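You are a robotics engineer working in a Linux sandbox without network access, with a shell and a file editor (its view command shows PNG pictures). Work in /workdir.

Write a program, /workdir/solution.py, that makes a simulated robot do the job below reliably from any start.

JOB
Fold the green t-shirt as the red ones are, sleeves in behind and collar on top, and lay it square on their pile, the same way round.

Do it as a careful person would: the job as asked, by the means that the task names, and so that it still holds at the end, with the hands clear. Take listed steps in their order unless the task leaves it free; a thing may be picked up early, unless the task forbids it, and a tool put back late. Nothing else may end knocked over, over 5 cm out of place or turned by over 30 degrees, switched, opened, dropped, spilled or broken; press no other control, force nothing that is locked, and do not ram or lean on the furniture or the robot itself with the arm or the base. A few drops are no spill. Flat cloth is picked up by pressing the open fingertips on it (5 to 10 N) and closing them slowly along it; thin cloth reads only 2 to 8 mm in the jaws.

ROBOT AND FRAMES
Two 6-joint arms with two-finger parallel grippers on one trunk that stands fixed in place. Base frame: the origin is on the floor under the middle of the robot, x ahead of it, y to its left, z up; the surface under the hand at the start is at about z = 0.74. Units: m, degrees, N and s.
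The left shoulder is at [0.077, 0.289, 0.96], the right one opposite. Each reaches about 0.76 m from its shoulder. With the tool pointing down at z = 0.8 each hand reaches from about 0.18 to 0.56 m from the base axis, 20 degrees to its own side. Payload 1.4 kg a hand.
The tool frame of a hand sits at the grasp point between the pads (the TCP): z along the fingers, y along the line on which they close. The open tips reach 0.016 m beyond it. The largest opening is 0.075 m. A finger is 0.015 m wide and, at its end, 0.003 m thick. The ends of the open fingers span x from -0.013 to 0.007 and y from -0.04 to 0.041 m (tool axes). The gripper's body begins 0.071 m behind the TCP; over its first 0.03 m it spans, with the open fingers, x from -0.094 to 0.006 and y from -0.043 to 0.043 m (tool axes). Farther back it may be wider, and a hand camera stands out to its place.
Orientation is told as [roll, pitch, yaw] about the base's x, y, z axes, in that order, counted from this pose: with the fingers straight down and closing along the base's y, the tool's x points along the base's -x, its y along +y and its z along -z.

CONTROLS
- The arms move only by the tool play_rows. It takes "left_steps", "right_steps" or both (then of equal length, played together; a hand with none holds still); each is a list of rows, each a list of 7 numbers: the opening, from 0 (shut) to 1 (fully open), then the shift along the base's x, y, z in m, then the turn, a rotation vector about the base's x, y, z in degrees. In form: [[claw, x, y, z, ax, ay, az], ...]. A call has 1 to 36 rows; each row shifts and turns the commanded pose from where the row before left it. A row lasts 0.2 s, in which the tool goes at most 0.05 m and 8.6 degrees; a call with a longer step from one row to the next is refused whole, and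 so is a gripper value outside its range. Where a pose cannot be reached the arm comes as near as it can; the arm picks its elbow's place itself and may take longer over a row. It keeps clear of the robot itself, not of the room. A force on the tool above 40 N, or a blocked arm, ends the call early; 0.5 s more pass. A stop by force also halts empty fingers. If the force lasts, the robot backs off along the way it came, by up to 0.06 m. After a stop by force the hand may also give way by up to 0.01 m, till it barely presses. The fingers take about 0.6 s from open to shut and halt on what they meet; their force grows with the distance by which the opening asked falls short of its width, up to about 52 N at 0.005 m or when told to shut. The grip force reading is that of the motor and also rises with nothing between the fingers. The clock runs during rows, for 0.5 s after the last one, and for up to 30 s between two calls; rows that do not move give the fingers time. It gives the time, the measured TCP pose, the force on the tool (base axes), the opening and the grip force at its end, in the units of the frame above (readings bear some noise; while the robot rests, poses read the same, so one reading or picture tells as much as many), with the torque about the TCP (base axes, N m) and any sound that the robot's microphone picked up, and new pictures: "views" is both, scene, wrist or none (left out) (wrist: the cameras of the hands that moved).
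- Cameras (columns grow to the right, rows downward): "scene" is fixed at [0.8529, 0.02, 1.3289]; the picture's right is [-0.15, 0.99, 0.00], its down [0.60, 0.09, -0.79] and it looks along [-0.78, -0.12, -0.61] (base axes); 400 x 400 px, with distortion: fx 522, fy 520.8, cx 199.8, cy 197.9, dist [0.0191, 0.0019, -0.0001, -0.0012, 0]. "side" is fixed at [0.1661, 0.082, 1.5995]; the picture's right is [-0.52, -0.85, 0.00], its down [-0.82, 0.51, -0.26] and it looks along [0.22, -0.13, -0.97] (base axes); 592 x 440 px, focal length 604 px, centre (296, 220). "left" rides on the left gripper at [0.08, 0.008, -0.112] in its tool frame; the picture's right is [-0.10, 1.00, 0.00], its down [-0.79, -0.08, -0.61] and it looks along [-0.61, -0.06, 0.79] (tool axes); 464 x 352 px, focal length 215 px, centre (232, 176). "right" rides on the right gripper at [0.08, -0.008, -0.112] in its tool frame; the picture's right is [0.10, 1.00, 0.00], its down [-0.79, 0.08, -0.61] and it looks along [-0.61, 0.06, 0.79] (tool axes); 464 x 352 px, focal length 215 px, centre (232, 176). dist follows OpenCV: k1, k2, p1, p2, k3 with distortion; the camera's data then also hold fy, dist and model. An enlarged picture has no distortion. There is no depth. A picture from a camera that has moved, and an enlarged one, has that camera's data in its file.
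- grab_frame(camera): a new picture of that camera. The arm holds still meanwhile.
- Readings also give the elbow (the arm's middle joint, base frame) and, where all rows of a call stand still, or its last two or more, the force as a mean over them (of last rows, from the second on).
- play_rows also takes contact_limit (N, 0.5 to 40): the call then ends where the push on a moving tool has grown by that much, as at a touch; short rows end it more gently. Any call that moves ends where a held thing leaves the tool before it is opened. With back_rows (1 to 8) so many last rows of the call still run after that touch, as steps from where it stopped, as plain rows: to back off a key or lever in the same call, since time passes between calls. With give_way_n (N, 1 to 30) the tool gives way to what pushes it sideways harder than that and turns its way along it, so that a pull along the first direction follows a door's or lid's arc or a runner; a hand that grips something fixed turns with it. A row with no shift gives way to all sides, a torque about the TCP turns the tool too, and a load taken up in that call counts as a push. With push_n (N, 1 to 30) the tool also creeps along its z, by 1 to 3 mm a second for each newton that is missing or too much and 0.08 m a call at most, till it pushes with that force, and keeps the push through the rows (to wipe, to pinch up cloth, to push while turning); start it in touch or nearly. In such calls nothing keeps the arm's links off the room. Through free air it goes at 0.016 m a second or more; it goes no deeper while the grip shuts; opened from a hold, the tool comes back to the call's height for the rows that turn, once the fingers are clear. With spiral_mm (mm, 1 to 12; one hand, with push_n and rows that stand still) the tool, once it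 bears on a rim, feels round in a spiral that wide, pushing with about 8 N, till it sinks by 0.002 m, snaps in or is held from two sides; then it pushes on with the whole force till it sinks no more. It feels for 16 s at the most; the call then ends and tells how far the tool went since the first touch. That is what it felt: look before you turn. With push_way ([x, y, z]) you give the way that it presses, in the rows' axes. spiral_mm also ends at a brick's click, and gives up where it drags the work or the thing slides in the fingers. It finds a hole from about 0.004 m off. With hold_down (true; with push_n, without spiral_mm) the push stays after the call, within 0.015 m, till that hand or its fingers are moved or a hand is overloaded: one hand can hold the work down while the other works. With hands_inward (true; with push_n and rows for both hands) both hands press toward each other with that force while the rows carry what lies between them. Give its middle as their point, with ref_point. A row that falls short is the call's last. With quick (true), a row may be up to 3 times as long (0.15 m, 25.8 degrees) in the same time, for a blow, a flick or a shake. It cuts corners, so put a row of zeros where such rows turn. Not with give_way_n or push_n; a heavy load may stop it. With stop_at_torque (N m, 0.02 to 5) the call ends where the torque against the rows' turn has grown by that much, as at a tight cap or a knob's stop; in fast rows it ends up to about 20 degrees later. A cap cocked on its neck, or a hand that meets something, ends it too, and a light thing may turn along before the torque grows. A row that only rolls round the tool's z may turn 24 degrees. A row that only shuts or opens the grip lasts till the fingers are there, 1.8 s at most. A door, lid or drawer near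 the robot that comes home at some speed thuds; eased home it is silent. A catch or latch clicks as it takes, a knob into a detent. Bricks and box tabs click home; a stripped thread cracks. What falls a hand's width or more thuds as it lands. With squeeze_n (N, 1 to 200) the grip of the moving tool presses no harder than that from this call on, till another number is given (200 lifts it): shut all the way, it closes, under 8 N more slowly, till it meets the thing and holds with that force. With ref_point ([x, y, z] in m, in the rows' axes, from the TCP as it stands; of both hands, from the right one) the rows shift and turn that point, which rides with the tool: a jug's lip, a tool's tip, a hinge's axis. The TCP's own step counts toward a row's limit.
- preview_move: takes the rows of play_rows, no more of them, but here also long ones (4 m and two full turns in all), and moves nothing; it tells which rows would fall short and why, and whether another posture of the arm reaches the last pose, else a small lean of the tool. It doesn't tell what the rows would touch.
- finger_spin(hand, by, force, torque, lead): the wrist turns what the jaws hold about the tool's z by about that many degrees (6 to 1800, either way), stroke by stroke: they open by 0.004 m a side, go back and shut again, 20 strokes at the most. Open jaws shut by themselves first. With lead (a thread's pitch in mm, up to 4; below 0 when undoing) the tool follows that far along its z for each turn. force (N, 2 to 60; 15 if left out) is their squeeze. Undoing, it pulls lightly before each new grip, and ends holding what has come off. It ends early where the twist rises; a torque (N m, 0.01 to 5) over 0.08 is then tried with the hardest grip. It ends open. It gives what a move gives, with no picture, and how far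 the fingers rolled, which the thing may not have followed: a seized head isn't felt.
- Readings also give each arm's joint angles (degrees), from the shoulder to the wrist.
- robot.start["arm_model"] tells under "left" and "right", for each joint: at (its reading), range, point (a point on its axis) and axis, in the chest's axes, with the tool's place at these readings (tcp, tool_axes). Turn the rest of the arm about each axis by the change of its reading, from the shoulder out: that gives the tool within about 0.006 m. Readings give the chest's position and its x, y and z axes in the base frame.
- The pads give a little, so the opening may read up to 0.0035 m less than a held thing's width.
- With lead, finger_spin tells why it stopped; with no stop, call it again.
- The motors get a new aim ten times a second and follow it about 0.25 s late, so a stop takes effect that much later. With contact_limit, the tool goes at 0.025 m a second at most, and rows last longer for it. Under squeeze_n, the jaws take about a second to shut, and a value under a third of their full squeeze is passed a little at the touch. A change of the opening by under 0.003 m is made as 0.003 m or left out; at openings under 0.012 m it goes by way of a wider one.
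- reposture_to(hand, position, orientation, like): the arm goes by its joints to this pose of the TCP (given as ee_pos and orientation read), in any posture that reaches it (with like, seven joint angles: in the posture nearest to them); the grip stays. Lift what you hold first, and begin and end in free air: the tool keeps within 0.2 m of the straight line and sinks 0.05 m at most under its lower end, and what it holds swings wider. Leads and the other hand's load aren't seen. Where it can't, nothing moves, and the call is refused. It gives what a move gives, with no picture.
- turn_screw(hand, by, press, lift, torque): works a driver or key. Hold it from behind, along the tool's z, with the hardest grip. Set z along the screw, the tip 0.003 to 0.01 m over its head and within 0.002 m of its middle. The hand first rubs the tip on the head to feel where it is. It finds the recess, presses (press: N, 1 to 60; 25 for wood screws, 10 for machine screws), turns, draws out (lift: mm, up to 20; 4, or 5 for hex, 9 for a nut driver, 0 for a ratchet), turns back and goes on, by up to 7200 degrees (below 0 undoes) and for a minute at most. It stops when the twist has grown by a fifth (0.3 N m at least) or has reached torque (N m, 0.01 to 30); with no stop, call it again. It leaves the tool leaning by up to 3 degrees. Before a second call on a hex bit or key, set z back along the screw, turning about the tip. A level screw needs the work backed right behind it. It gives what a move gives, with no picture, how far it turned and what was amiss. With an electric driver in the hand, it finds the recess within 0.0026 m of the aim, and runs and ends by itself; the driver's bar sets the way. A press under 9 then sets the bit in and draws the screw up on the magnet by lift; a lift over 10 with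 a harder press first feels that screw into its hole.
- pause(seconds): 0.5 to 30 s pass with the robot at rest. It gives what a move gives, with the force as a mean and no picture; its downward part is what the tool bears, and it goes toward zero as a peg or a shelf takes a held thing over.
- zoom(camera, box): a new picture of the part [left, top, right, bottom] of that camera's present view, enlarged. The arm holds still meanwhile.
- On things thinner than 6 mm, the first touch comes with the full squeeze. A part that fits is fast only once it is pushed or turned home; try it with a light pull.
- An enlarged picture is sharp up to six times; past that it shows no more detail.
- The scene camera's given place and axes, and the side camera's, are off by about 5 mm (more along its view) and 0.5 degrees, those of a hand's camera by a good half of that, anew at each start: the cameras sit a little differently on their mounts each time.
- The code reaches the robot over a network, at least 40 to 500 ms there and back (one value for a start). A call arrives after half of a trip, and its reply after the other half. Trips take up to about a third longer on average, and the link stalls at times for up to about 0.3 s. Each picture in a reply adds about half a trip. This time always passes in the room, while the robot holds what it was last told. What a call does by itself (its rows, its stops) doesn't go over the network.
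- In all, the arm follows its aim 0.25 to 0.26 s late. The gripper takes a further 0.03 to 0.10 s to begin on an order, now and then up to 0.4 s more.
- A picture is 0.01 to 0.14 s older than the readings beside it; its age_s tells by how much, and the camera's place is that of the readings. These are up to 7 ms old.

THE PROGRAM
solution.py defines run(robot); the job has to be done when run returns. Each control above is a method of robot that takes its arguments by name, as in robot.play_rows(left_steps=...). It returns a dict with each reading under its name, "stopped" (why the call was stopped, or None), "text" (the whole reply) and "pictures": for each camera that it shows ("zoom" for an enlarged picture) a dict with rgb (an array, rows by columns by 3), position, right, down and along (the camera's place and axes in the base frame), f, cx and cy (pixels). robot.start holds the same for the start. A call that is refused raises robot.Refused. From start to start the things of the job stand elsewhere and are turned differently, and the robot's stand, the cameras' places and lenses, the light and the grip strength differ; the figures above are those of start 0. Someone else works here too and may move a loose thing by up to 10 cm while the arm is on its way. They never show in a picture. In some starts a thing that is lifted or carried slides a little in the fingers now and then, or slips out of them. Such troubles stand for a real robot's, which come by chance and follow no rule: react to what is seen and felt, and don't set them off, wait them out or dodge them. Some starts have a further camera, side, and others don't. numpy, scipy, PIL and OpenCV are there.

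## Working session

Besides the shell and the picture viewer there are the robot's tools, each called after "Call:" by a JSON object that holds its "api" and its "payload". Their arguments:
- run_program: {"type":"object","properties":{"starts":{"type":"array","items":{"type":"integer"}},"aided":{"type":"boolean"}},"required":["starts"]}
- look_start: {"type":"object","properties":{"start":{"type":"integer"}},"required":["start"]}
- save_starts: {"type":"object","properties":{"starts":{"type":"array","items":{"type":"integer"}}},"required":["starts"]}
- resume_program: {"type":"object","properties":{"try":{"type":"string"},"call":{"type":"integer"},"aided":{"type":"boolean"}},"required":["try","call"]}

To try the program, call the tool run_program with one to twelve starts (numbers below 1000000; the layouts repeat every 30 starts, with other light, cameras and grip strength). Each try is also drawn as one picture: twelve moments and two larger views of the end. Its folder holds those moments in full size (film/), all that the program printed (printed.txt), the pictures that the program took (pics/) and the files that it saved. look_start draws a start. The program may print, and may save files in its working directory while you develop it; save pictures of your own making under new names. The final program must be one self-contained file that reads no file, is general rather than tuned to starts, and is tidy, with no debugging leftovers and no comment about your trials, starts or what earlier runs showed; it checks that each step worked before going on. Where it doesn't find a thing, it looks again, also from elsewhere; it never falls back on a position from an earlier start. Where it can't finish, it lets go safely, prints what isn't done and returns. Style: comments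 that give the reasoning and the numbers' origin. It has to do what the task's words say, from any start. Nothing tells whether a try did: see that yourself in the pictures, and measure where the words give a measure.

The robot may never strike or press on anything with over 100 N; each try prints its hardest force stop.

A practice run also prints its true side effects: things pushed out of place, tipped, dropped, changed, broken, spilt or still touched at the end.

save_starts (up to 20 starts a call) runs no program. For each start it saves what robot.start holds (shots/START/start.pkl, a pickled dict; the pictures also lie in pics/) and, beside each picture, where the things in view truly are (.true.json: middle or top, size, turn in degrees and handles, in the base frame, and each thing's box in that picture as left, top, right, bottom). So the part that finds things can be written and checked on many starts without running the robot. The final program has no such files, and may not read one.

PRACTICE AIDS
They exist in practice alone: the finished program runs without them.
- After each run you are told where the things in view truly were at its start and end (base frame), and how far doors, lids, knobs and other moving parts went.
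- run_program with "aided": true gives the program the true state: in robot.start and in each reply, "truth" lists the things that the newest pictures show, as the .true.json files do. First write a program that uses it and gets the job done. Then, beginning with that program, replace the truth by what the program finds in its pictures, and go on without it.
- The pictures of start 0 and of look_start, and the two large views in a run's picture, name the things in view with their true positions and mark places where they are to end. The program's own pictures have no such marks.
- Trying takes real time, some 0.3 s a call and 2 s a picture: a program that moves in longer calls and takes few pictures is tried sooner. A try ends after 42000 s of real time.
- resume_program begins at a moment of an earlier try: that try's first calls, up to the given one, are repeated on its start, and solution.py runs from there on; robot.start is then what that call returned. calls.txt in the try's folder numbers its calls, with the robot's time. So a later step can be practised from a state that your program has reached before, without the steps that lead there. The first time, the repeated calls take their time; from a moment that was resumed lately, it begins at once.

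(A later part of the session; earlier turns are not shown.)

```bash
cd /workdir; cat src/b_cal.py src/d_see.py src/d_shirt.py
```

```text
# ---------------------------------------------------------------- pictures

class Grid:
    """A raster on the table, seen from above with the robot at the bottom."""

    def __init__(self, centre, half, step):
        self.corner, self.step = np.asarray(centre, float)[:2] + half, step
        rows, cols = np.round(2 * np.broadcast_to(half, 2) / step).astype(int)
        self.shape = (rows, cols)
        self.xy = self.to_xy(np.dstack(np.meshgrid(np.arange(cols), np.arange(rows)))).astype(np.float32)

    def to_xy(self, px):
        return self.corner - np.asarray(px, float)[..., ::-1] * self.step

    def to_px(self, xy):
        return ((self.corner - np.asarray(xy, float)[..., :2]) / self.step)[..., ::-1]

    def look_up(self, image, xy):
        px = np.round(self.to_px(xy)).astype(int)
        return image[px[..., 1].clip(0, self.shape[0] - 1), px[..., 0].clip(0, self.shape[1] - 1)]

    def fill(self, polygon):
        mask = np.zeros(self.shape, np.uint8)
        return cv2.fillPoly(mask, [np.round(self.to_px(polygon) * 8).astype(np.int32)], 1, shift=3)


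class View:
    """One picture with its camera. R and C (axes and place) are set by Calibration.place."""

    # Outline of the half open gripper in its own camera's picture, with some 8 px to spare.
    GRIPPER = np.array([[196, 140], [268, 140], [325, 225], [372, 255], [385, 352], [80, 352], [92, 255], [140, 225]])

    def __init__(self, camera, picture, q=None):
        self.camera, self.q, self.rgb = camera, q, picture["rgb"]
        self.K = np.array([[picture["f"], 0, picture["cx"] - 0.5],
                           [0, picture.get("fy", picture["f"]), picture["cy"] - 0.5], [0, 0, 1]])
        if "dist" in picture:
            self.rgb = cv2.undistort(self.rgb, self.K, np.array(picture["dist"], float))
        self.R = self.read_R = np.array([picture["right"], picture["down"], picture["along"]]).T
        self.C = self.read_C = np.array(picture["position"])
        self.free = np.full(self.rgb.shape[:2], 255, np.uint8)
        if q is not None:
            cv2.fillPoly(self.free, [self.GRIPPER], 0)

    def hide(self, centres, radii):
        """Leaves out the parts of the picture that balls cover."""
        u, v = np.meshgrid(*(np.arange(2, side, 4) for side in self.free.shape[::-1]))
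        rays = unit(np.dstack([u, v, np.ones_like(u)]) @ np.linalg.inv(self.K).T @ self.R.T)
        along = (rays @ (centres - self.C).T).clip(0)
        covered = (norm(centres - self.C)**2 - along**2 < (radii + 0.015)**2).any(2)
        self.free[cv2.resize(covered.astype(np.uint8), self.free.shape[::-1]) > 0] = 0

    def warp(self, image, grid, z=TABLE):
        """The image laid onto the level plane at height z."""
        x, y = grid.corner - self.C[:2]
        A = np.array([[0, -grid.step, x], [-grid.step, 0, y], [0, 0, z - self.C[2]]])
        return cv2.warpPerspective(image, self.K @ self.R.T @ A, grid.shape[::-1],
                                   flags=cv2.INTER_LINEAR | cv2.WARP_INVERSE_MAP)

    def slant(self, grid):
        """Tangent of the angle between each cell's line of sight and the vertical."""
        return np.hypot(grid.xy[..., 0] - self.C[0], grid.xy[..., 1] - self.C[1]) / (self.C[2] - TABLE)

    def sees(self, grid, slant, z=TABLE):
        ahead = (grid.xy - self.C[:2]) @ self.R[:2, 2] + (z - self.C[2]) * self.R[2, 2] > 0
        return ahead & (self.warp(self.free, grid, z) > 250) & (self.slant(grid) < slant)

    def rays(self, xy):
        """Directions to points on the table, in the camera's axes."""
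        return unit((np.c_[xy, np.full(len(xy), TABLE)] - self.C) @ self.R)

    def project(self, points):
        h = (np.asarray(points) - self.C) @ self.R @ self.K.T
        return h[..., :2] / h[..., 2:]


def chroma(rgb):
    """Log green/red and green/blue, which shade leaves alone, and log brightness."""
    r, g, b = np.moveaxis(np.log(cv2.GaussianBlur(rgb, (0, 0), 0.7).astype(np.float32) + 3), -1, 0)
    return g - r, g - b, g


def stir(before, after):
    """By about how many pixels the edges above the gripper have moved between two of a hand's pictures."""
    a, b = (cv2.GaussianBlur(np.log(rgb[:140, :, 0] + np.float32(20)), (0, 0), 2) for rgb in (before, after))
    slope = np.hypot(*np.gradient(a))
    edges = slope >= np.percentile(slope, 97)
    return np.abs(b - a - np.median(b - a))[edges].mean() / (slope[edges].mean() + 0.002)


# ---------------------------------------------------------------- calibration

class Calibration:
    """Where the hands and cameras truly are, from how the pictures fit together.

    The joints read some degrees off, which is a few centimetres at the table.
    The unknowns x are found by Gauss-Newton steps so that lines of sight to
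    the same feature meet and the wood's grain lies on the table's plane.
    """

    # Expected spread of the unknowns (degrees, m), after the task's figures.
    # Each arm: six joint offsets, its camera's turn and shift, its own shift.
    ARM = [0.8, 1, 1, 2.5, 1.5, 3] + [0.35] * 3 + [0.002] * 3 + [0.006] * 3
    FIXED = [0.5] * 3 + [0.005] * 3
    SPREAD = np.array(ARM * 2 + FIXED * 2 + [0.4] * 4)
    FIRST = {"left": 0, "right": 15, "scene": 30, "side": 36}
    SAG = 0.5                                   # degrees a joint gives at full stretch, to begin with
    HOME = np.array([30, 35, 85, 60, 90, 30])   # a posture in the middle of the work

    def __init__(self):
        self.x = np.zeros(len(self.SPREAD))

    def offset(self, hand, q):
        """What has to be added to the joints' readings."""
        first = self.FIRST[hand]
        return self.x[first:first + 6] + np.r_[0, self.SAG + self.x[42:], 0] * lever(hand, q)

    def shift(self, hand):
        """The arm's shift as a whole. The TCP reads nearly right in mid-work whatever
        the joints' offsets are, so the shift is expected to make up for them there."""
        first = self.FIRST[hand]
        drift = forward(hand, self.HOME + self.x[first:first + 6])[0] - forward(hand, self.HOME)[0]
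        return self.x[first + 12:first + 15] - drift

    def place(self, view):
        first = self.FIRST[view.camera] + (0 if view.q is None else 6)
        turn = Rotation.from_rotvec(self.x[first:first + 3], degrees=True).as_matrix()
        move = self.x[first + 3:first + 6]
        if view.q is None:
            view.R, view.C = turn @ view.read_R, view.read_C + move
        else:
            p0, R0 = forward(view.camera, view.q)
            p, R = forward(view.camera, view.q + self.offset(view.camera, view.q))
            view.R = R @ turn @ R0.T @ view.read_R
            view.C = p + self.shift(view.camera) + R @ (R0.T @ (view.read_C - p0) + move)
        return view

    def jacobian(self, view):
        """The camera's turn and shift for one spread of each unknown."""
        x, first = self.x.copy(), self.FIRST[view.camera]
        R, C = self.place(view).R, view.C
        J = np.zeros((6, len(x)))
        for k in range(first, first + 6) if view.q is None else [*range(first, first + 15), 42, 43, 44, 45]:
            self.x = x.copy()
            self.x[k] += 0.01 * self.SPREAD[k]
            D = self.place(view).R @ R.T
            J[:, k] = np.r_[D[2, 1], D[0, 2], D[1, 0], view.C - C] / 0.01
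        self.x = x
        self.place(view)
        return J

    def fit(self, views):
        """Returns how many pairs of sight lines meet within 3 mm."""
        matches = match_features([self.place(view) for view in views])
        for step, slack in enumerate([0.01, 0.006, 0.004, 0.003, 0.002, 0.002] + [0.0015] * 4):
            J = np.array([self.jacobian(view) for view in views])
            H, g, gaps = sight_line_terms(views, J, matches, slack)
            if step >= 7:   # the grain repeats every few cm, so it only helps from close by
                H, g = (a + b for a, b in zip((H, g), grain_terms(views, J)))
            self.x = self.x - np.linalg.solve(H + np.eye(len(g)), g + self.x / self.SPREAD) * self.SPREAD
        for view in views:
            self.place(view)
        return int((np.abs(gaps) < 0.003).sum())


def match_features(views):
    """Rows of (view, view, ray, ray) for features seen twice. They are described in
    the top view, where they keep their size and turn from picture to picture."""
    grid = Grid((0.45, 0), (0.55, 0.9), 0.002)
    sift = cv2.SIFT_create(contrastThreshold=0.006, edgeThreshold=12)
    found = []
    for index, view in enumerate(views):
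        seen = cv2.erode(view.sees(grid, 1.5).astype(np.uint8), np.ones((15, 15)))
        x, y, w, h = cv2.boundingRect(seen)
        if min(w, h) < 30:
            continue
        grey = np.log(view.warp(view.rgb, grid)[y:y + h, x:x + w].mean(2, dtype=np.float32) + 8)
        grey = cv2.GaussianBlur(grey, (0, 0), 1) - cv2.blur(grey, (61, 61))
        grey = (grey * 150 + 128).clip(0, 255).astype(np.uint8)
        upright = {key.pt: cv2.KeyPoint(*key.pt, key.size, 0, key.response, key.octave)
                   for key in sift.detect(grey, seen[y:y + h, x:x + w])}
        if len(upright) >= 5:
            keys, looks = sift.compute(grey, list(upright.values()))
            found.append((index, grid.to_xy(np.array([key.pt for key in keys]) + (x, y)), looks))
    rows = [np.zeros((0, 8))]
    for (i, a, looks_a), (j, b, looks_b) in itertools.combinations(found, 2):
        unlike = np.sqrt(np.abs((looks_a**2).sum(1)[:, None] + (looks_b**2).sum(1) - 2 * looks_a @ looks_b.T))
        unlike[norm(a[:, None] - b) > 0.08] = 600       # farther apart than the readings can err
        partner = unlike.argmin(1)
        best, second = np.partition(unlike, 1, axis=1)[:, :2].T
        good = (best < 0.78 * second) & (best < 230) & (unlike.argmin(0)[partner] == np.arange(len(a)))
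        if good.sum() >= 4:
            rows.append(np.c_[np.tile([i, j], (good.sum(), 1)),
                              views[i].rays(a[good]), views[j].rays(b[partner[good]])])
    return np.concatenate(rows)


def sight_line_terms(views, J, matches, slack):
    """Normal equations for the gaps between matched sight lines (Cauchy weights)."""
    R, C = np.array([v.R for v in views]), np.array([v.C for v in views])
    i, j = matches[:, :2].T.astype(int)
    a, b = np.einsum("nij,nj->ni", R[i], matches[:, 2:5]), np.einsum("nij,nj->ni", R[j], matches[:, 5:])
    sine, across, base = norm(np.cross(a, b)) + 1e-9, unit(np.cross(a, b)), C[j] - C[i]
    to_a = a * ((np.cross(base, b) * across).sum(1) / sine)[:, None]
    to_b = b * ((np.cross(base, a) * across).sum(1) / sine)[:, None]
    gaps = (base * across).sum(1)
    slopes = (np.einsum("ni,nik->nk", np.c_[np.cross(to_b, across), across], J[j])
              - np.einsum("ni,nik->nk", np.c_[np.cross(to_a, across), across], J[i]))
    on_table = np.abs(C[i, 2] + to_a[:, 2] - TABLE - 0.03) < 0.07 + 5 * slack
    weight = (sine > 0.08) * on_table / (1 + (gaps / slack)**2) / 0.003**2
    return slopes.T @ (slopes * weight[:, None]), slopes.T @ (weight * gaps), gaps


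def grain_terms(views, J):
    """Normal equations for how each view's wood grain differs from the mean of all."""
    grid = Grid((0.5, 0), (0.5, 0.9), 0.004)
    xy = grid.xy[::2, ::2].reshape(-1, 2)
    count, mean, samples = np.full((len(xy), 1), 1e-9), np.zeros((len(xy), 3)), []
    for view, J_view in zip(views, J):
        wood = view.sees(grid, 1.3) & (view.warp(colours(view)[..., 2], grid) > 0.98)
        cells = np.flatnonzero(cv2.erode(wood.astype(np.uint8), np.ones((13, 13)))[::2, ::2])
        if len(cells) < 100:
            continue
        grain = view.warp(np.log(view.rgb[..., 2] + np.float32(3)), grid)    # blue shows the grain best
        grain = cv2.GaussianBlur(grain, (0, 0), 1.3) - cv2.GaussianBlur(grain, (0, 0), 3.5)
        grain = np.dstack([grain, *np.gradient(grain, -grid.step)])[::2, ::2].reshape(-1, 3)[cells]
        grain /= grain[:, 0].std()
        samples.append((view, J_view, cells, grain[:, 0]))
        count[cells] += 1
        mean[cells] += grain
    mean /= count
    slopes, mean_slopes = [], np.zeros((len(xy), J.shape[2]))
    for view, J_view, cells, _ in samples:
        sight, rise = np.c_[xy[cells], np.full(len(cells), TABLE)] - view.C, mean[cells, 1:]
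        normal = np.c_[rise, -(rise * sight[:, :2]).sum(1) / sight[:, 2]]
        slopes.append(-np.c_[np.cross(sight, normal), normal] @ J_view)
        mean_slopes[cells] += slopes[-1] / count[cells]
    H, g = np.zeros((J.shape[2],) * 2), np.zeros(J.shape[2])
    for (_, _, cells, value), slope in zip(samples, slopes):
        miss, slope = value - mean[cells, 0], slope - mean_slopes[cells]
        weight = 0.3 / (1 + (miss / 0.5)**2)    # low, as neighbouring cells err together
        H += slope.T @ (slope * weight[:, None])
        g += slope.T @ (weight * miss)
    return H, g


# ---------------------------------------------------------------- seeing

def disc(radius):
    return cv2.getStructuringElement(cv2.MORPH_ELLIPSE, (2 * round(radius) + 1,) * 2)


def colours(view):
    """Green cloth, red cloth, wood and white print. The bounds lie midway between the
    log green/red of red cloth (-0.9), of wood (-0.25) and of green cloth (0.4)."""
    green_red, green_blue, light = chroma(view.rgb)
    green = (green_red > 0.05) & (green_blue > 0.16)
    red = (green_red < -0.58) & (green_blue < 0.25)
    wood = (green_red > -0.55) & (green_red <= 0.05) & (green_blue > 0.24) & (light > 3.6)
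    white = (green_red > -0.3) & (green_blue < 0.16) & (light > 4.6)
    return np.dstack([green, red, wood, white]).astype(np.float32)


def patch(mask, grid, gap):
    """The largest piece of a mask, with gaps and holes (the print) closed."""
    mask = cv2.morphologyEx(mask.astype(np.uint8), cv2.MORPH_OPEN, disc(1))
    mask = cv2.morphologyEx(mask, cv2.MORPH_CLOSE, disc(gap / 2 / grid.step))
    contours, _ = cv2.findContours(mask, cv2.RETR_EXTERNAL, cv2.CHAIN_APPROX_NONE)
    if not contours:
        return mask > 0, np.zeros((0, 2))
    contour = max(contours, key=cv2.contourArea)
    return cv2.fillPoly(np.zeros_like(mask), [contour], 1) > 0, grid.to_xy(contour[:, 0])


def even_outline(outline, step=0.005):
    """An outline smoothed and in even steps, with its outward normals."""
    closed = np.vstack([outline, outline[:1]])
    along = np.r_[0, np.cumsum(norm(np.diff(closed, axis=0)))]
    stops = np.arange(0, along[-1], step)
    points = gaussian_filter1d(np.c_[[np.interp(stops, along, x) for x in closed.T]].T, 0.8, axis=0, mode="wrap")
    normals = turned(unit(np.roll(points, -2, 0) - np.roll(points, 2, 0)), 90)
    return points, normals * np.sign(((points - points.mean(0)) * normals).sum())


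class TopView:
    """Several pictures laid onto one level plane. Steep and near ones count most, as they
    misplace raised cloth least. Colours that are none of the known ones don't count."""

    def __init__(self, views, grid, z=TABLE + 0.003, slant=1.7):
        self.views, self.grid, self.z = views, grid, z
        votes, total = np.zeros(grid.shape + (4,), np.float32), np.zeros(grid.shape, np.float32)
        for view in views:
            weight = view.sees(grid, slant, z) / ((0.2 + view.slant(grid)**2) * (view.C[2] - z))**2
            votes += view.warp(colours(view), grid, z) * weight[..., None]
            total += weight
        known = votes[..., :3].sum(2)
        self.seen = total > 0
        self.green, self.red, self.wood = np.moveaxis(votes[..., :3] > 0.5 * known[..., None] + 1e-6, -1, 0)
        self.white = votes[..., 3] > 0.5 * total + 1e-6
        amid = cv2.morphologyEx(self.green.astype(np.uint8), cv2.MORPH_CLOSE, disc(0.03 / grid.step)) > 0
        # Round the thick edge of the folded shirt the print runs out of sight, and leaves wide gaps.
        self.shirt, self.outline = patch(self.green | self.white & amid, grid, 0.045 if z > TABLE + 0.01 else 0.008)
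        self.area = self.shirt.sum() * grid.step**2
        self.printed = (cv2.erode(self.shirt.astype(np.uint8), disc(0.012 / grid.step)) > 0) & (self.white | self.wood)
        self.rim, self.normals = even_outline(self.outline) if self.area > 0.001 else np.zeros((2, 0, 2))

    def unseen(self):
        """Points just outside the shirt's outline that no picture shows."""
        beyond = self.rim + 0.012 * self.normals
        return beyond[~self.grid.look_up(self.seen, beyond)]

    def inward(self, tip):
        """The direction from a point of the outline into the cloth, and how much of the
        ground round that point is cloth: a half at an edge, a quarter at a corner."""
        cloth = self.grid.xy[self.shirt]
        near = cloth[norm(cloth - tip) < 0.045]
        return unit(near.mean(0) - tip), len(near) * self.grid.step**2 / (math.pi * 0.045**2)

    def creases(self, box):
        """The area of sharp dark lines inside the box, where one layer ends on another.
        The outermost 14 mm don't count, since a lower layer may stick out that far."""
        grid = Grid((self.rim.min(0) + self.rim.max(0)) / 2, np.ptp(self.rim, axis=0).max() / 2, 0.001)
        view = max(self.views, key=lambda v: (v.sees(grid, 1.7, self.z) / ((0.2 + v.slant(grid)**2) * (v.C[2] - self.z))**2).mean())
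        green = (view.warp(colours(view)[..., 0], grid, self.z) > 0.9) & view.sees(grid, 3, self.z)
        light = view.warp(chroma(view.rgb)[2], grid, self.z)
        dark = cv2.morphologyEx(np.where(green, light, np.median(light[green])), cv2.MORPH_BLACKHAT, disc(10)) > 0.3
        plain = cv2.erode(grid.fill(self.outline), disc(14), borderValue=0) & cv2.erode(green.astype(np.uint8), disc(3))
        return (dark * plain * grid.fill(box.corners())).sum() * grid.step**2

    def drift(self, view, xy):
        """How far from here a close view shows the cloth round xy, and what share
        of that neighbourhood still differs once this shift is allowed for."""
        near, wide = Grid(xy, 0.07, 0.002), Grid(xy, 0.11, 0.002)
        green, red, wood, _ = np.moveaxis(view.warp(colours(view), near, self.z), -1, 0)
        heed = view.sees(near, 2, self.z) * np.exp(-(norm(near.xy - xy) / 0.045)**2)
        heed = heed / (heed.sum() + 1)
        expected = cv2.GaussianBlur(self.grid.look_up(self.shirt, wide.xy).astype(np.float32), (0, 0), 1)
        differs = (heed * green).sum() + cv2.matchTemplate(expected, np.float32(heed * (red + wood - green)), cv2.TM_CCORR)
        shifts = Grid((0, 0), 0.04, 0.002).to_xy(np.dstack(np.meshgrid(np.arange(41), np.arange(41)))) * -1
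        best = np.unravel_index((differs + 0.8 * norm(shifts)).argmin(), differs.shape)
        return shifts[best], differs[best]


class Box:
    """A rectangle on the table; `size` is along `yaw` and across it."""

    def __init__(self, centre, yaw, size):
        self.centre, self.yaw, self.size = np.asarray(centre, float), yaw, np.asarray(size, float)

    def local(self, xy):
        return turned(np.asarray(xy)[..., :2] - self.centre, -self.yaw)

    def world(self, uv):
        return turned(uv, self.yaw) + self.centre

    def depth(self, xy):
        """How far inside the points lie; below 0 outside."""
        return (self.size / 2 - np.abs(self.local(xy))).min(-1)

    def corners(self):
        return self.world(np.array([[1, 1], [1, -1], [-1, -1], [-1, 1]]) * self.size / 2)


def area(box, step=0.06):
    """Points all over a Box."""
    u, v = (np.linspace(-side / 2, side / 2, int(side / step) + 2) for side in box.size)
    return box.world(np.dstack(np.meshgrid(u, v)).reshape(-1, 2))


def best_rectangle(score):
    """The corners (row, column) of the upright rectangle with the greatest sum; the second lies just outside."""
    sums, found = cv2.integral(score), []
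    for top in range(len(score)):
        bands = sums[top:] - sums[top]
        gains = bands - np.minimum.accumulate(bands, axis=1)
        rows, right = np.unravel_index(gains.argmax(), gains.shape)
        found.append((gains[rows, right], (top, bands[rows, :right + 1].argmin()), (top + rows, right)))
    return np.array(max(found)[1:])


def find_table(views):
    """The rectangle on which nearly all views agree to see wood or cloth. The floor and the walls may
    have a like colour, but lie off the table's plane, so that the views disagree and blur their edges."""
    grid = Grid((0.5, 0), 1.1, 0.008)
    votes, total = np.zeros(grid.shape, np.float32), np.zeros(grid.shape, np.float32)
    for view in views:
        seen = view.sees(grid, 3)
        votes += view.warp(colours(view)[..., :3].sum(2), grid) * seen
        total += seen
    middle, sure = (np.array(grid.shape) - 1) / 2, cv2.GaussianBlur(votes / (total + 1), (0, 0), 0.8)

    def upright(image, yaw):
        return cv2.warpAffine(image, cv2.getRotationMatrix2D(middle, -yaw, 1), grid.shape)

    # Turned the right way, the table's edges make sharp steps in the sums of the rows and the columns.
    yaw = max(np.arange(-45, 45, 0.5), key=lambda yaw: sum((np.diff(upright(sure, yaw).sum(axis))**4).sum() for axis in (0, 1)))
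    score = cv2.morphologyEx(votes / (total + 0.01), cv2.MORPH_CLOSE, disc(3))
    # A corner of the table may lie under the robot's platform or out of sight, so that this counts less against it.
    hidden = (grid.xy[..., 0] < PLATFORM[0] + 0.04) & (np.abs(grid.xy[..., 1]) < PLATFORM[2] + 0.1) | (total == 0)
    first, beyond = best_rectangle(upright(np.where(hidden, score.clip(0.72), score), yaw) - 0.85)
    return Box(grid.to_xy(middle) + turned(middle - (first + beyond - 1) / 2, yaw) * grid.step, yaw, (beyond - first) * grid.step)


def find_pile(views, grid, z):
    """The red pile as a Box whose yaw points to the collars, or None."""
    top = TopView(views, grid, z, 2.5)
    mask, outline = patch(top.red, grid, 0.03)
    if mask.sum() * grid.step**2 < 0.02:
        return None
    _, size, angle = cv2.minAreaRect(outline.astype(np.float32))
    pile = Box(outline.mean(0), angle + 90 * (size[1] > size[0]), (0, 0))
    # The outermost hundredth on each side is left out, as rounded corners and fringes lie there.
    low, high = np.percentile(pile.local(grid.xy[mask]), [1, 99], axis=0)
    pile = Box(pile.world((low + high) / 2), pile.yaw, (high - low) / 0.98)
    # The print is on the chest, below the collar, and runs on round the fold.
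    printed = pile.local(grid.xy[(pile.depth(grid.xy) > 0.012) & mask & ~top.red])
    if len(printed) and printed[:, 0].mean() > 0:
        pile.yaw += 180
    pile.yaw = wrap(pile.yaw)
    return pile


# ---------------------------------------------------------------- the shirt's shape
# The flat shirt, as measured in top views: u runs from the hem to the collar, v to the side.

HEM_CORNER = np.array([0, 0.152])
ARMPIT = np.array([0.252, 0.155])
CUFF = np.array([0.25, 0.198])
SLEEVE_TIP = np.array([0.335, 0.236])
SHOULDER_SEAM = np.array([0.392, 0.13])
COLLAR_TIP = np.array([0.428, 0.048])
NECK = np.array([0.412, 0])
PRINT = np.array([0.25, 0])
HALF_OUTLINE = [("hem", np.zeros(2)), ("side", HEM_CORNER), ("sleeve", ARMPIT), ("sleeve", CUFF), ("sleeve", SLEEVE_TIP),
                ("shoulder", SHOULDER_SEAM), ("neck", COLLAR_TIP), (None, NECK)]
FLAT = np.array([p for _, p in HALF_OUTLINE] + [p * [1, -1] for _, p in HALF_OUTLINE[-2:0:-1]])


def flat_rim():
    """Points 1 cm apart round the flat shirt, their outward normals and what they belong to."""
    points, normals, parts = [], [], []
    for side in (1, -1):
        for (part, a), (_, b) in zip(HALF_OUTLINE, HALF_OUTLINE[1:]):
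            count = round(norm(b - a) / 0.01)
            points += [(a + (b - a) * (k + 0.5) / count) * [1, side] for k in range(count)]
            normals += [turned(unit(b - a), 90) * [1, side]] * count
            parts += [part + "+-"[side < 0]] * count
    return np.array(points), np.array(normals), np.array(parts)


RIM, RIM_NORMALS, RIM_PARTS = flat_rim()


class Lie(Box):
    """A way in which the flat shirt may lie, fitted to as much of an outline as it explains.
    With `about`, a place on the shirt, only the rim near that place counts."""

    def __init__(self, centre, yaw, top, about=None):
        super().__init__(centre, yaw, (0, 0))
        self.top = top
        heed = np.ones(len(RIM)) if about is None else np.exp(-(norm(RIM - about) / 0.13)**2)
        for slack in (0.028, 0.021, 0.017, 0.014, 0.014, 0.014):
            rim, out = self.world(RIM), turned(RIM_NORMALS, self.yaw)
            apart = norm(rim[:, None] - top.rim) + 0.04 * (1 - out @ top.normals.T)
            self.fits = np.exp(-(apart.min(1) / slack)**2)
            pivot = heed @ rim / heed.sum()
            slopes = np.c_[out, (turned(rim - pivot, 90) * out).sum(1)]
            misses = ((top.rim[apart.argmin(1)] - rim) * out).sum(1)
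            step = np.linalg.solve(slopes.T @ (slopes * (heed * self.fits)[:, None]) + np.diag([0.3, 0.3, 0.01]),
                                   slopes.T @ (misses * heed * self.fits))
            self.centre = pivot + step[:2] + turned(self.centre - pivot, math.degrees(step[2]))
            self.yaw = wrap(self.yaw + math.degrees(step[2]))
        self.share = heed @ self.fits / heed.sum()
        # The length of rim that is found, less a charge for cloth outside the shirt's shape.
        beyond = (top.shirt & (top.grid.fill(self.world(FLAT)) == 0)).sum() * top.grid.step**2
        self.merit = 0.01 * self.fits.sum() - 12 * beyond

    def near(self, place):
        """The fit round one place. A pleat across the chest brings the two ends up to 9 cm closer."""
        slides = np.array([0, 0.03, 0.06, 0.09]) * np.sign(PRINT[0] - place[0])
        return max((Lie(self.world([slide, 0]), self.yaw, self.top, place) for slide in slides), key=lambda fit: fit.share)

    def shows(self, *parts):
        """How much of these parts' rim is found in the outline, from 0 to 1."""
        return self.fits[np.isin(RIM_PARTS, parts)].mean()

    def corner(self, place, outward, within):
        """The outline's outermost point near a corner of the shirt, or None."""
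        rim = self.local(self.top.rim)
        near = np.flatnonzero(norm(rim - place) < within)
        return self.top.rim[near[(rim[near] @ outward).argmax()]] if len(near) else None

    def hem_corner(self, side):
        return self.corner(HEM_CORNER * [1, side], [-1, 0.6 * side], 0.09)

    def sleeve_tip(self, side):
        return self.corner(SLEEVE_TIP * [1, side], [0.5, side], 0.1)

    def print_shows(self):
        """The area of print on the chest."""
        return (np.abs(self.local(self.top.grid.xy[self.top.printed]) - PRINT) < 0.11).all(1).sum() * self.top.grid.step**2


def find_lies(top):
    """The likely ways in which the shirt lies, best first. Each pair of a rim point and an
    outline point that face the same way votes for a place; the best are then refined."""
    points, normals = top.rim, top.normals
    corner, found = points.mean(0) - 0.6, []
    for yaw in range(0, 360, 6):
        i, j = np.nonzero(turned(RIM_NORMALS, yaw) @ normals.T > 0.94)
        cells = ((points[j] - turned(RIM[i], yaw) - corner) / 0.008).astype(int).clip(0, 149)
        votes = np.bincount(cells[:, 0] * 150 + cells[:, 1], minlength=150**2).reshape(150, 150)
        votes = cv2.GaussianBlur(votes.astype(np.float32), (0, 0), 1)
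        found.append((votes.max(), corner + 0.008 * (np.array(divmod(votes.argmax(), 150)) + 0.5), yaw))
    peaks = [fit for k, fit in enumerate(found) if fit[0] >= max(found[k - 1][0], found[(k + 1) % 60][0])]
    lies = [Lie(centre, yaw, top) for _, centre, yaw in sorted(peaks, key=lambda fit: -fit[0])[:10]]
    return sorted(lies, key=lambda lie: -lie.merit)
```

```bash
cd /workdir; sed -n 748,770p runs/030_start207/log.txt | cut -c1-330; echo; grep -n '!!' runs/030_*/log.txt runs/029_*/log.txt | cut -c1-330 | head -40
```

```text
426 [471.0|5011] play_rows l1:[0.739 0.092 1.165] F[-4.3, 1.2, -1.6] w0.0034 r1:[ 0.712 -0.289  1.249] F[-14.0, 0.2, -7.8] w0.0034
   T {'own_corners': [[0.784, 0.063, 0.886], [0.754, 0.097, 1.156], [0.764, -0.272, 1.184], [0.735, -0.264, 0.814]], 'neck': [0.744, -0.329, 1.07], 'top_z': 1.244}
   # stretch 0.38 0.367 [0.0034, 0.0034]
427 [471.9|5018] play_rows l1:[0.737 0.098 1.169] F[0.5, -2.2, -2.0] w0.0034 r1:[ 0.714 -0.293  1.242] F[-1.2, 2.9, -1.7] w0.0034
   T {'own_corners': [[0.774, 0.073, 0.888], [0.752, 0.102, 1.16], [0.765, -0.27, 1.175], [0.729, -0.25, 0.808]], 'neck': [0.743, -0.326, 1.059], 'top_z': 1.234}
   # stretch 0.41 0.376 [0.0034, 0.0034]
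428 [476.1|5058] play_rows l18:[0.321 0.097 0.766] F[3.5, -1.9, 1.5] w0.0034 r18:[ 0.245 -0.255  0.76 ] F[-1.3, -0.2, 2.3] w0.0034
   T {'own_corners': [[0.575, 0.062, 0.742], [0.323, 0.112, 0.754], [0.328, -0.257, 0.749], [0.61, -0.272, 0.741]], 'neck': [0.351, -0.322, 0.742], 'top_z': 0.768}
429 [478.1|5072] play_rows l7:[0.301 0.107 0.831] F[-0.1, 2.3, -2.3] w0.0415 r7:[ 0.222 -0.26   0.813] F[1.5, -0.1, -2.3] w0.0412 |!! right hand out of reach, approached as far as the arm can: row 6 (row 6: the arm would meet the robot's body; short by 0.018 m and 0.0 degrees)
   T {'own_corners': [[0.571, 0.06, 0.742], [0.295, 0.103, 0.747], [0.325, -0.254, 0.75], [0.61, -0.272, 0.741]], 'neck': [0.351, -0.322, 0.742], 'top_z': 0.762}
   # TROUBLE an arm was held up on its way
430 [479.3|5076] play_rows l3:[0.302 0.107 0.835] F[-0.6, 0.2, -1.7] w0.0453 r3:[ 0.224 -0.259  0.816] F[-0.6, -0.2, 0.9] w0.0453
431 [480.2|5077] play_rows l5:[0.301 0.107 0.852] F[0.2, 2.0, -3.9] w0.0453 r5:[ 0.224 -0.259  0.816] F[0.5, 0.2, 1.5] w0.0453 |!! right hand out of reach, approached as far as the arm can: row 1 (row 1: the arm would meet the robot's body; short by 0.02 m and 0.0 degrees)
432 [481.6|5078] reposture_to
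   # reset left [ 0.2  0.2  0.3 -0.6  0.6  0.1]
433 [483.0|5081] reposture_to
   # reset right [ 0.4  0.4  0.4 -0.5 -0.2 -0.4]
   # END isn't folded and on the pile
434 [484.3|5083] play_rows l3:[0.299 0.321 1.042] F[-0.6, -1.0, -1.5] w0.0453 r3:[ 0.3   -0.32   1.042] F[0.7, 1.4, -0.6] w0.0453
435 [485.5|5085] play_rows l3:[0.299 0.321 1.042] F[-0.4, -0.2, -2.2] w0.0453 r3:[ 0.3   -0.321  1.042] F[-0.5, -0.3, -1.2] w0.0453
436 [486.4|5086] reposture_to
   # reset left [0.1 0.1 0.  0.1 0.4 0. ]
437 [487.2|5088] reposture_to

runs/030_start207/log.txt:756:429 [478.1|5072] play_rows l7:[0.301 0.107 0.831] F[-0.1, 2.3, -2.3] w0.0415 r7:[ 0.222 -0.26   0.813] F[1.5, -0.1, -2.3] w0.0412 |!! right hand out of reach, approached as far as the arm can: row 6 (row 6: the arm would meet the robot's body; short by 0.018 m and 0.0 degrees)
runs/030_start207/log.txt:760:431 [480.2|5077] play_rows l5:[0.301 0.107 0.852] F[0.2, 2.0, -3.9] w0.0453 r5:[ 0.224 -0.259  0.816] F[0.5, 0.2, 1.5] w0.0453 |!! right hand out of reach, approached as far as the arm can: row 1 (row 1: the arm would meet the robot's body; short by 0.02 m and 0.0 degrees)
runs/030_start226/log.txt:586:358 [396.0|4494] play_rows l7:[0.394 0.47  0.89 ] F[-1.5, -2.5, -1.8] w0.0445 r7:[0.239 0.182 0.837] F[-0.2, -3.8, 0.7] w0.0445 |!! right hand out of reach, approached as far as the arm can: row 3 (row 3: the arm can't take that pose from this posture; short by 0.008 m and 0.0 degrees)
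runs/029_start180/log.txt:385:237 [256.3|3058] play_rows r21:[ 0.492 -0.119  1.043] F[0.0, -0.2, -0.2] w0.0008 |!! stopped in row 12 (right hand): the held thing left the tool; the commanded pose is now the measured one STOPPED
runs/029_start187/log.txt:178:125 [165.7|1480] play_rows l7:[0.327 0.193 0.945] F[-2.5, 2.3, -2.7] w0.03 r7:[ 0.334 -0.079  0.936] F[-3.9, -2.1, -2.6] w0.0296 |!! left hand out of reach, approached as far as the arm can: row 2 (row 2: the arm would meet the other arm; short by 0.039 m and 8.0 degrees)
runs/029_start196/log.txt:898:542 [694.8|6102] play_rows l3:[0.303 0.387 0.916] F[-0.9, 0.2, -2.6] w0.0452 r3:[0.299 0.159 0.914] F[-0.9, -2.1, 0.2] w0.0448 |!! right hand out of reach, approached as far as the arm can: row 3 (row 3: the arm can't take that pose from this posture; short by 0.003 m and 0.0 degrees)
```

```bash
cd /workdir; head -c 1500 runs/030_start212/calls.txt; echo; ls runs/030_start212 | head -30; ls runs/030_start212/pics | head -5; ls runs/030_start212/pics | wc -l; cat runs/030_start212/pics/$(ls runs/030_start212/pics | grep json | sed -n 12p); echo; df -h /workdir | tail -1
```

```text
1 1.3 s reposture_to
2 2.9 s reposture_to
3 4.6 s play_rows
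4 5.1 s grab_frame
5 5.8 s grab_frame
6 6.5 s grab_frame
7 7.0 s grab_frame
8 8.8 s play_rows
9 9.2 s grab_frame
10 9.7 s grab_frame
11 10.3 s grab_frame
12 11.0 s grab_frame
13 13.2 s play_rows
14 13.6 s grab_frame
15 14.2 s grab_frame
16 14.9 s grab_frame
17 15.5 s grab_frame
18 17.2 s play_rows
19 17.7 s grab_frame
20 18.2 s grab_frame
21 18.9 s grab_frame
22 19.5 s grab_frame
23 21.5 s play_rows
24 22.0 s grab_frame
25 22.5 s grab_frame
26 23.1 s grab_frame
27 23.8 s grab_frame
28 25.7 s play_rows
29 26.0 s grab_frame
30 26.6 s grab_frame
31 27.1 s grab_frame
32 27.8 s grab_frame
33 29.6 s play_rows
34 30.0 s grab_frame
35 30.6 s grab_frame
36 31.2 s grab_frame
37 31.8 s grab_frame
38 33.9 s play_rows
39 34.3 s grab_frame
40 34.9 s grab_frame
41 35.5 s grab_frame
42 36.1 s grab_frame
43 38.0 s play_rows
44 38.4 s grab_frame
45 39.0 s grab_frame
46 39.6 s grab_frame
47 40.2 s grab_frame
48 42.1 s play_rows
49 42.5 s grab_frame
50 43.1 s grab_frame
51 43.7 s grab_frame
52 44.3 s grab_frame
53 46.0 s play_rows
54 46.4 s grab_frame
55 47.0 s grab_frame
56 47.6 s grab_frame
57 48.1 s grab_frame
58 49.9 s play_rows
59 50.2 s grab_frame
60 50.9 s grab_frame
61 51.4 s grab_frame
62 52.0 s grab_frame
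63 54.5 s play_rows
64 54.9 s grab_frame
65 55.5 s grab_frame
66 56.1 s grab_frame
67 56.7 s grab_frame
68 58.6 s play_rows
69 59.1 s grab_frame
70 59.6 s grab_frame
71 60.3 s grab_frame
72 60.8 s grab_frame
73 61.4 s grab_fr
calls.txt
film
film.png
log.txt
pics
printed.txt
s_204_fold_scene.jpg
s_205_fold_side.jpg
s_206_fold_left.jpg
s_207_fold_right.jpg
s_221_fold_scene.jpg
s_222_fold_side.jpg
s_223_fold_left.jpg
s_224_fold_right.jpg
s_240_tow_side.jpg
s_241_tow_right.jpg
solution.py
tr_079_room.pkl
tr_092_after_start.pkl
tr_095_hover.pkl
tr_104_trail.pkl
tr_107_hover.pkl
tr_118_after_spread.pkl
tr_123_hover.pkl
tr_133_after_hem.pkl
tr_138_hover.pkl
tr_147_after_side.pkl
tr_152_hover.pkl
tr_161_after_over.pkl
tr_168_hover.pkl
000_left.json
000_left.png
000_right.json
000_right.png
000_scene.json
330
{"position": [0.3097, -0.1601, 1.0653], "right": [0.1034, 0.9938, 0.0405], "down": [0.7273, -0.1032, 0.6785], "along": [0.6785, -0.0408, -0.7335], "f": 214.6, "cx": 232.0, "cy": 176.0, "age_s": 0.048}
/dev/vda        252G   16G   66G  20% /
```

```bash
cd /workdir; cat tools/ml.sh; ls tools; cat exp/e18.py; cat /tmp/t71.py
```

```text
#!/bin/bash
# usage: ml.sh layouts... : run the mock and print the essentials
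cd /workdir
printf '%s\n' "$@" | xargs -P2 -I{} sh -c 'python3 tools/mock.py {} > /tmp/mock{}.out 2>&1'
for l in "$@"; do echo "=== $l"; tail -4 /tmp/mock$l.out|cut -c1-200; grep -aE "^   # (${PAT:-site|after_|lane|no plan|TROUBLE|MISS|tow |across|nudge|END})|Error|File" /tmp/mock$l/log.txt | sed 's/np.float64//g;s/array//g' | cut -c5-150 | awk '/^ after|^ site/{printf "\n"} {printf "%s |", $0}' | head -${H:-16} | cut -c1-${W:-330}; echo; done
ba0.py
ba1.py
ba2.py
dev.py
ed.py
ends.py
first.py
fitbody.py
fitbody2.py
geo.py
last.py
lens.py
lib.py
mk.sh
ml.sh
mock.py
off.py
pinches.py
rows.py
seq.py
shear.py
sheet.py
summ.py
tcal.py
tcal2.py
tkin.py
tlie.py
tops.py
vis.py
why.py
def overdue(job):
    last=job.history[-1] if job.history else ''
    return time.time()-_T0>(6600 if last in ('over','strip','half','across') else 5000) and last not in ('pile','nudge') or time.time()-_T0>7500
_run=run
def run(robot):
    OVER[1]=-1 if variant(robot) in (212,207,184,191,194,203) else 1
    log('   # OVER',OVER)
    _run(robot)
run=guarded(run)
import re,glob,sys,numpy as np
rows=[]
for d in sorted(sum((glob.glob(f'/workdir/runs/{r}_start*') for r in ('026','027','028','029')),[])):
    L=[l.replace('np.float64','').replace('array','') for l in open(d+'/log.txt',errors='ignore') if l.startswith('   # ')]
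    box=pile=tow=None;w=None
    for l in L:
        n=[float(x) for x in re.findall(r'-?\d+\.?\d*',l)]
        if l.startswith('   # box'): box=n
        if l.startswith('   # pile'): pile=n
        if l.startswith('   # tow'): tow=n+[0];tb=box;tp=pile
        if l.startswith('   # pinched') and tow and w is None: w=n[-1];tilt=n[-2];hy=n[-3]
        if l.startswith('   # lies') and tow:
            s=int(d.split('start')[1]);st=(0.2,0.17,0.14,0.11,0.08,0.04)[tow[:6].index(tow[6])]
            rows.append((tp[1],f"{d[-12:].split('/')[-1]:14s} L{s%30:2d} pile {tp[0]:.2f} {tp[1]:.2f} {tp[2]:4.0f} from {tb[0]:.2f} {tb[1]:5.2f} {tb[2]:5.1f} W {tb[4]:.3f} straight {st:.2f} steer {tow[7]:.0f} far {tow[8]:.2f} w {w:.4f} hy {hy:4.0f} -> u {n[0]:6.3f} v {n[1]:6.3f} yaw {n[2]:5.1f} L {n[3]:.3f} W {n[4]:.3f}"));tow=None;w=None
for _,r in sorted(rows,key=lambda r:(round(r[0],1),r[1].split('pile')[1][:5])): print(r)
```

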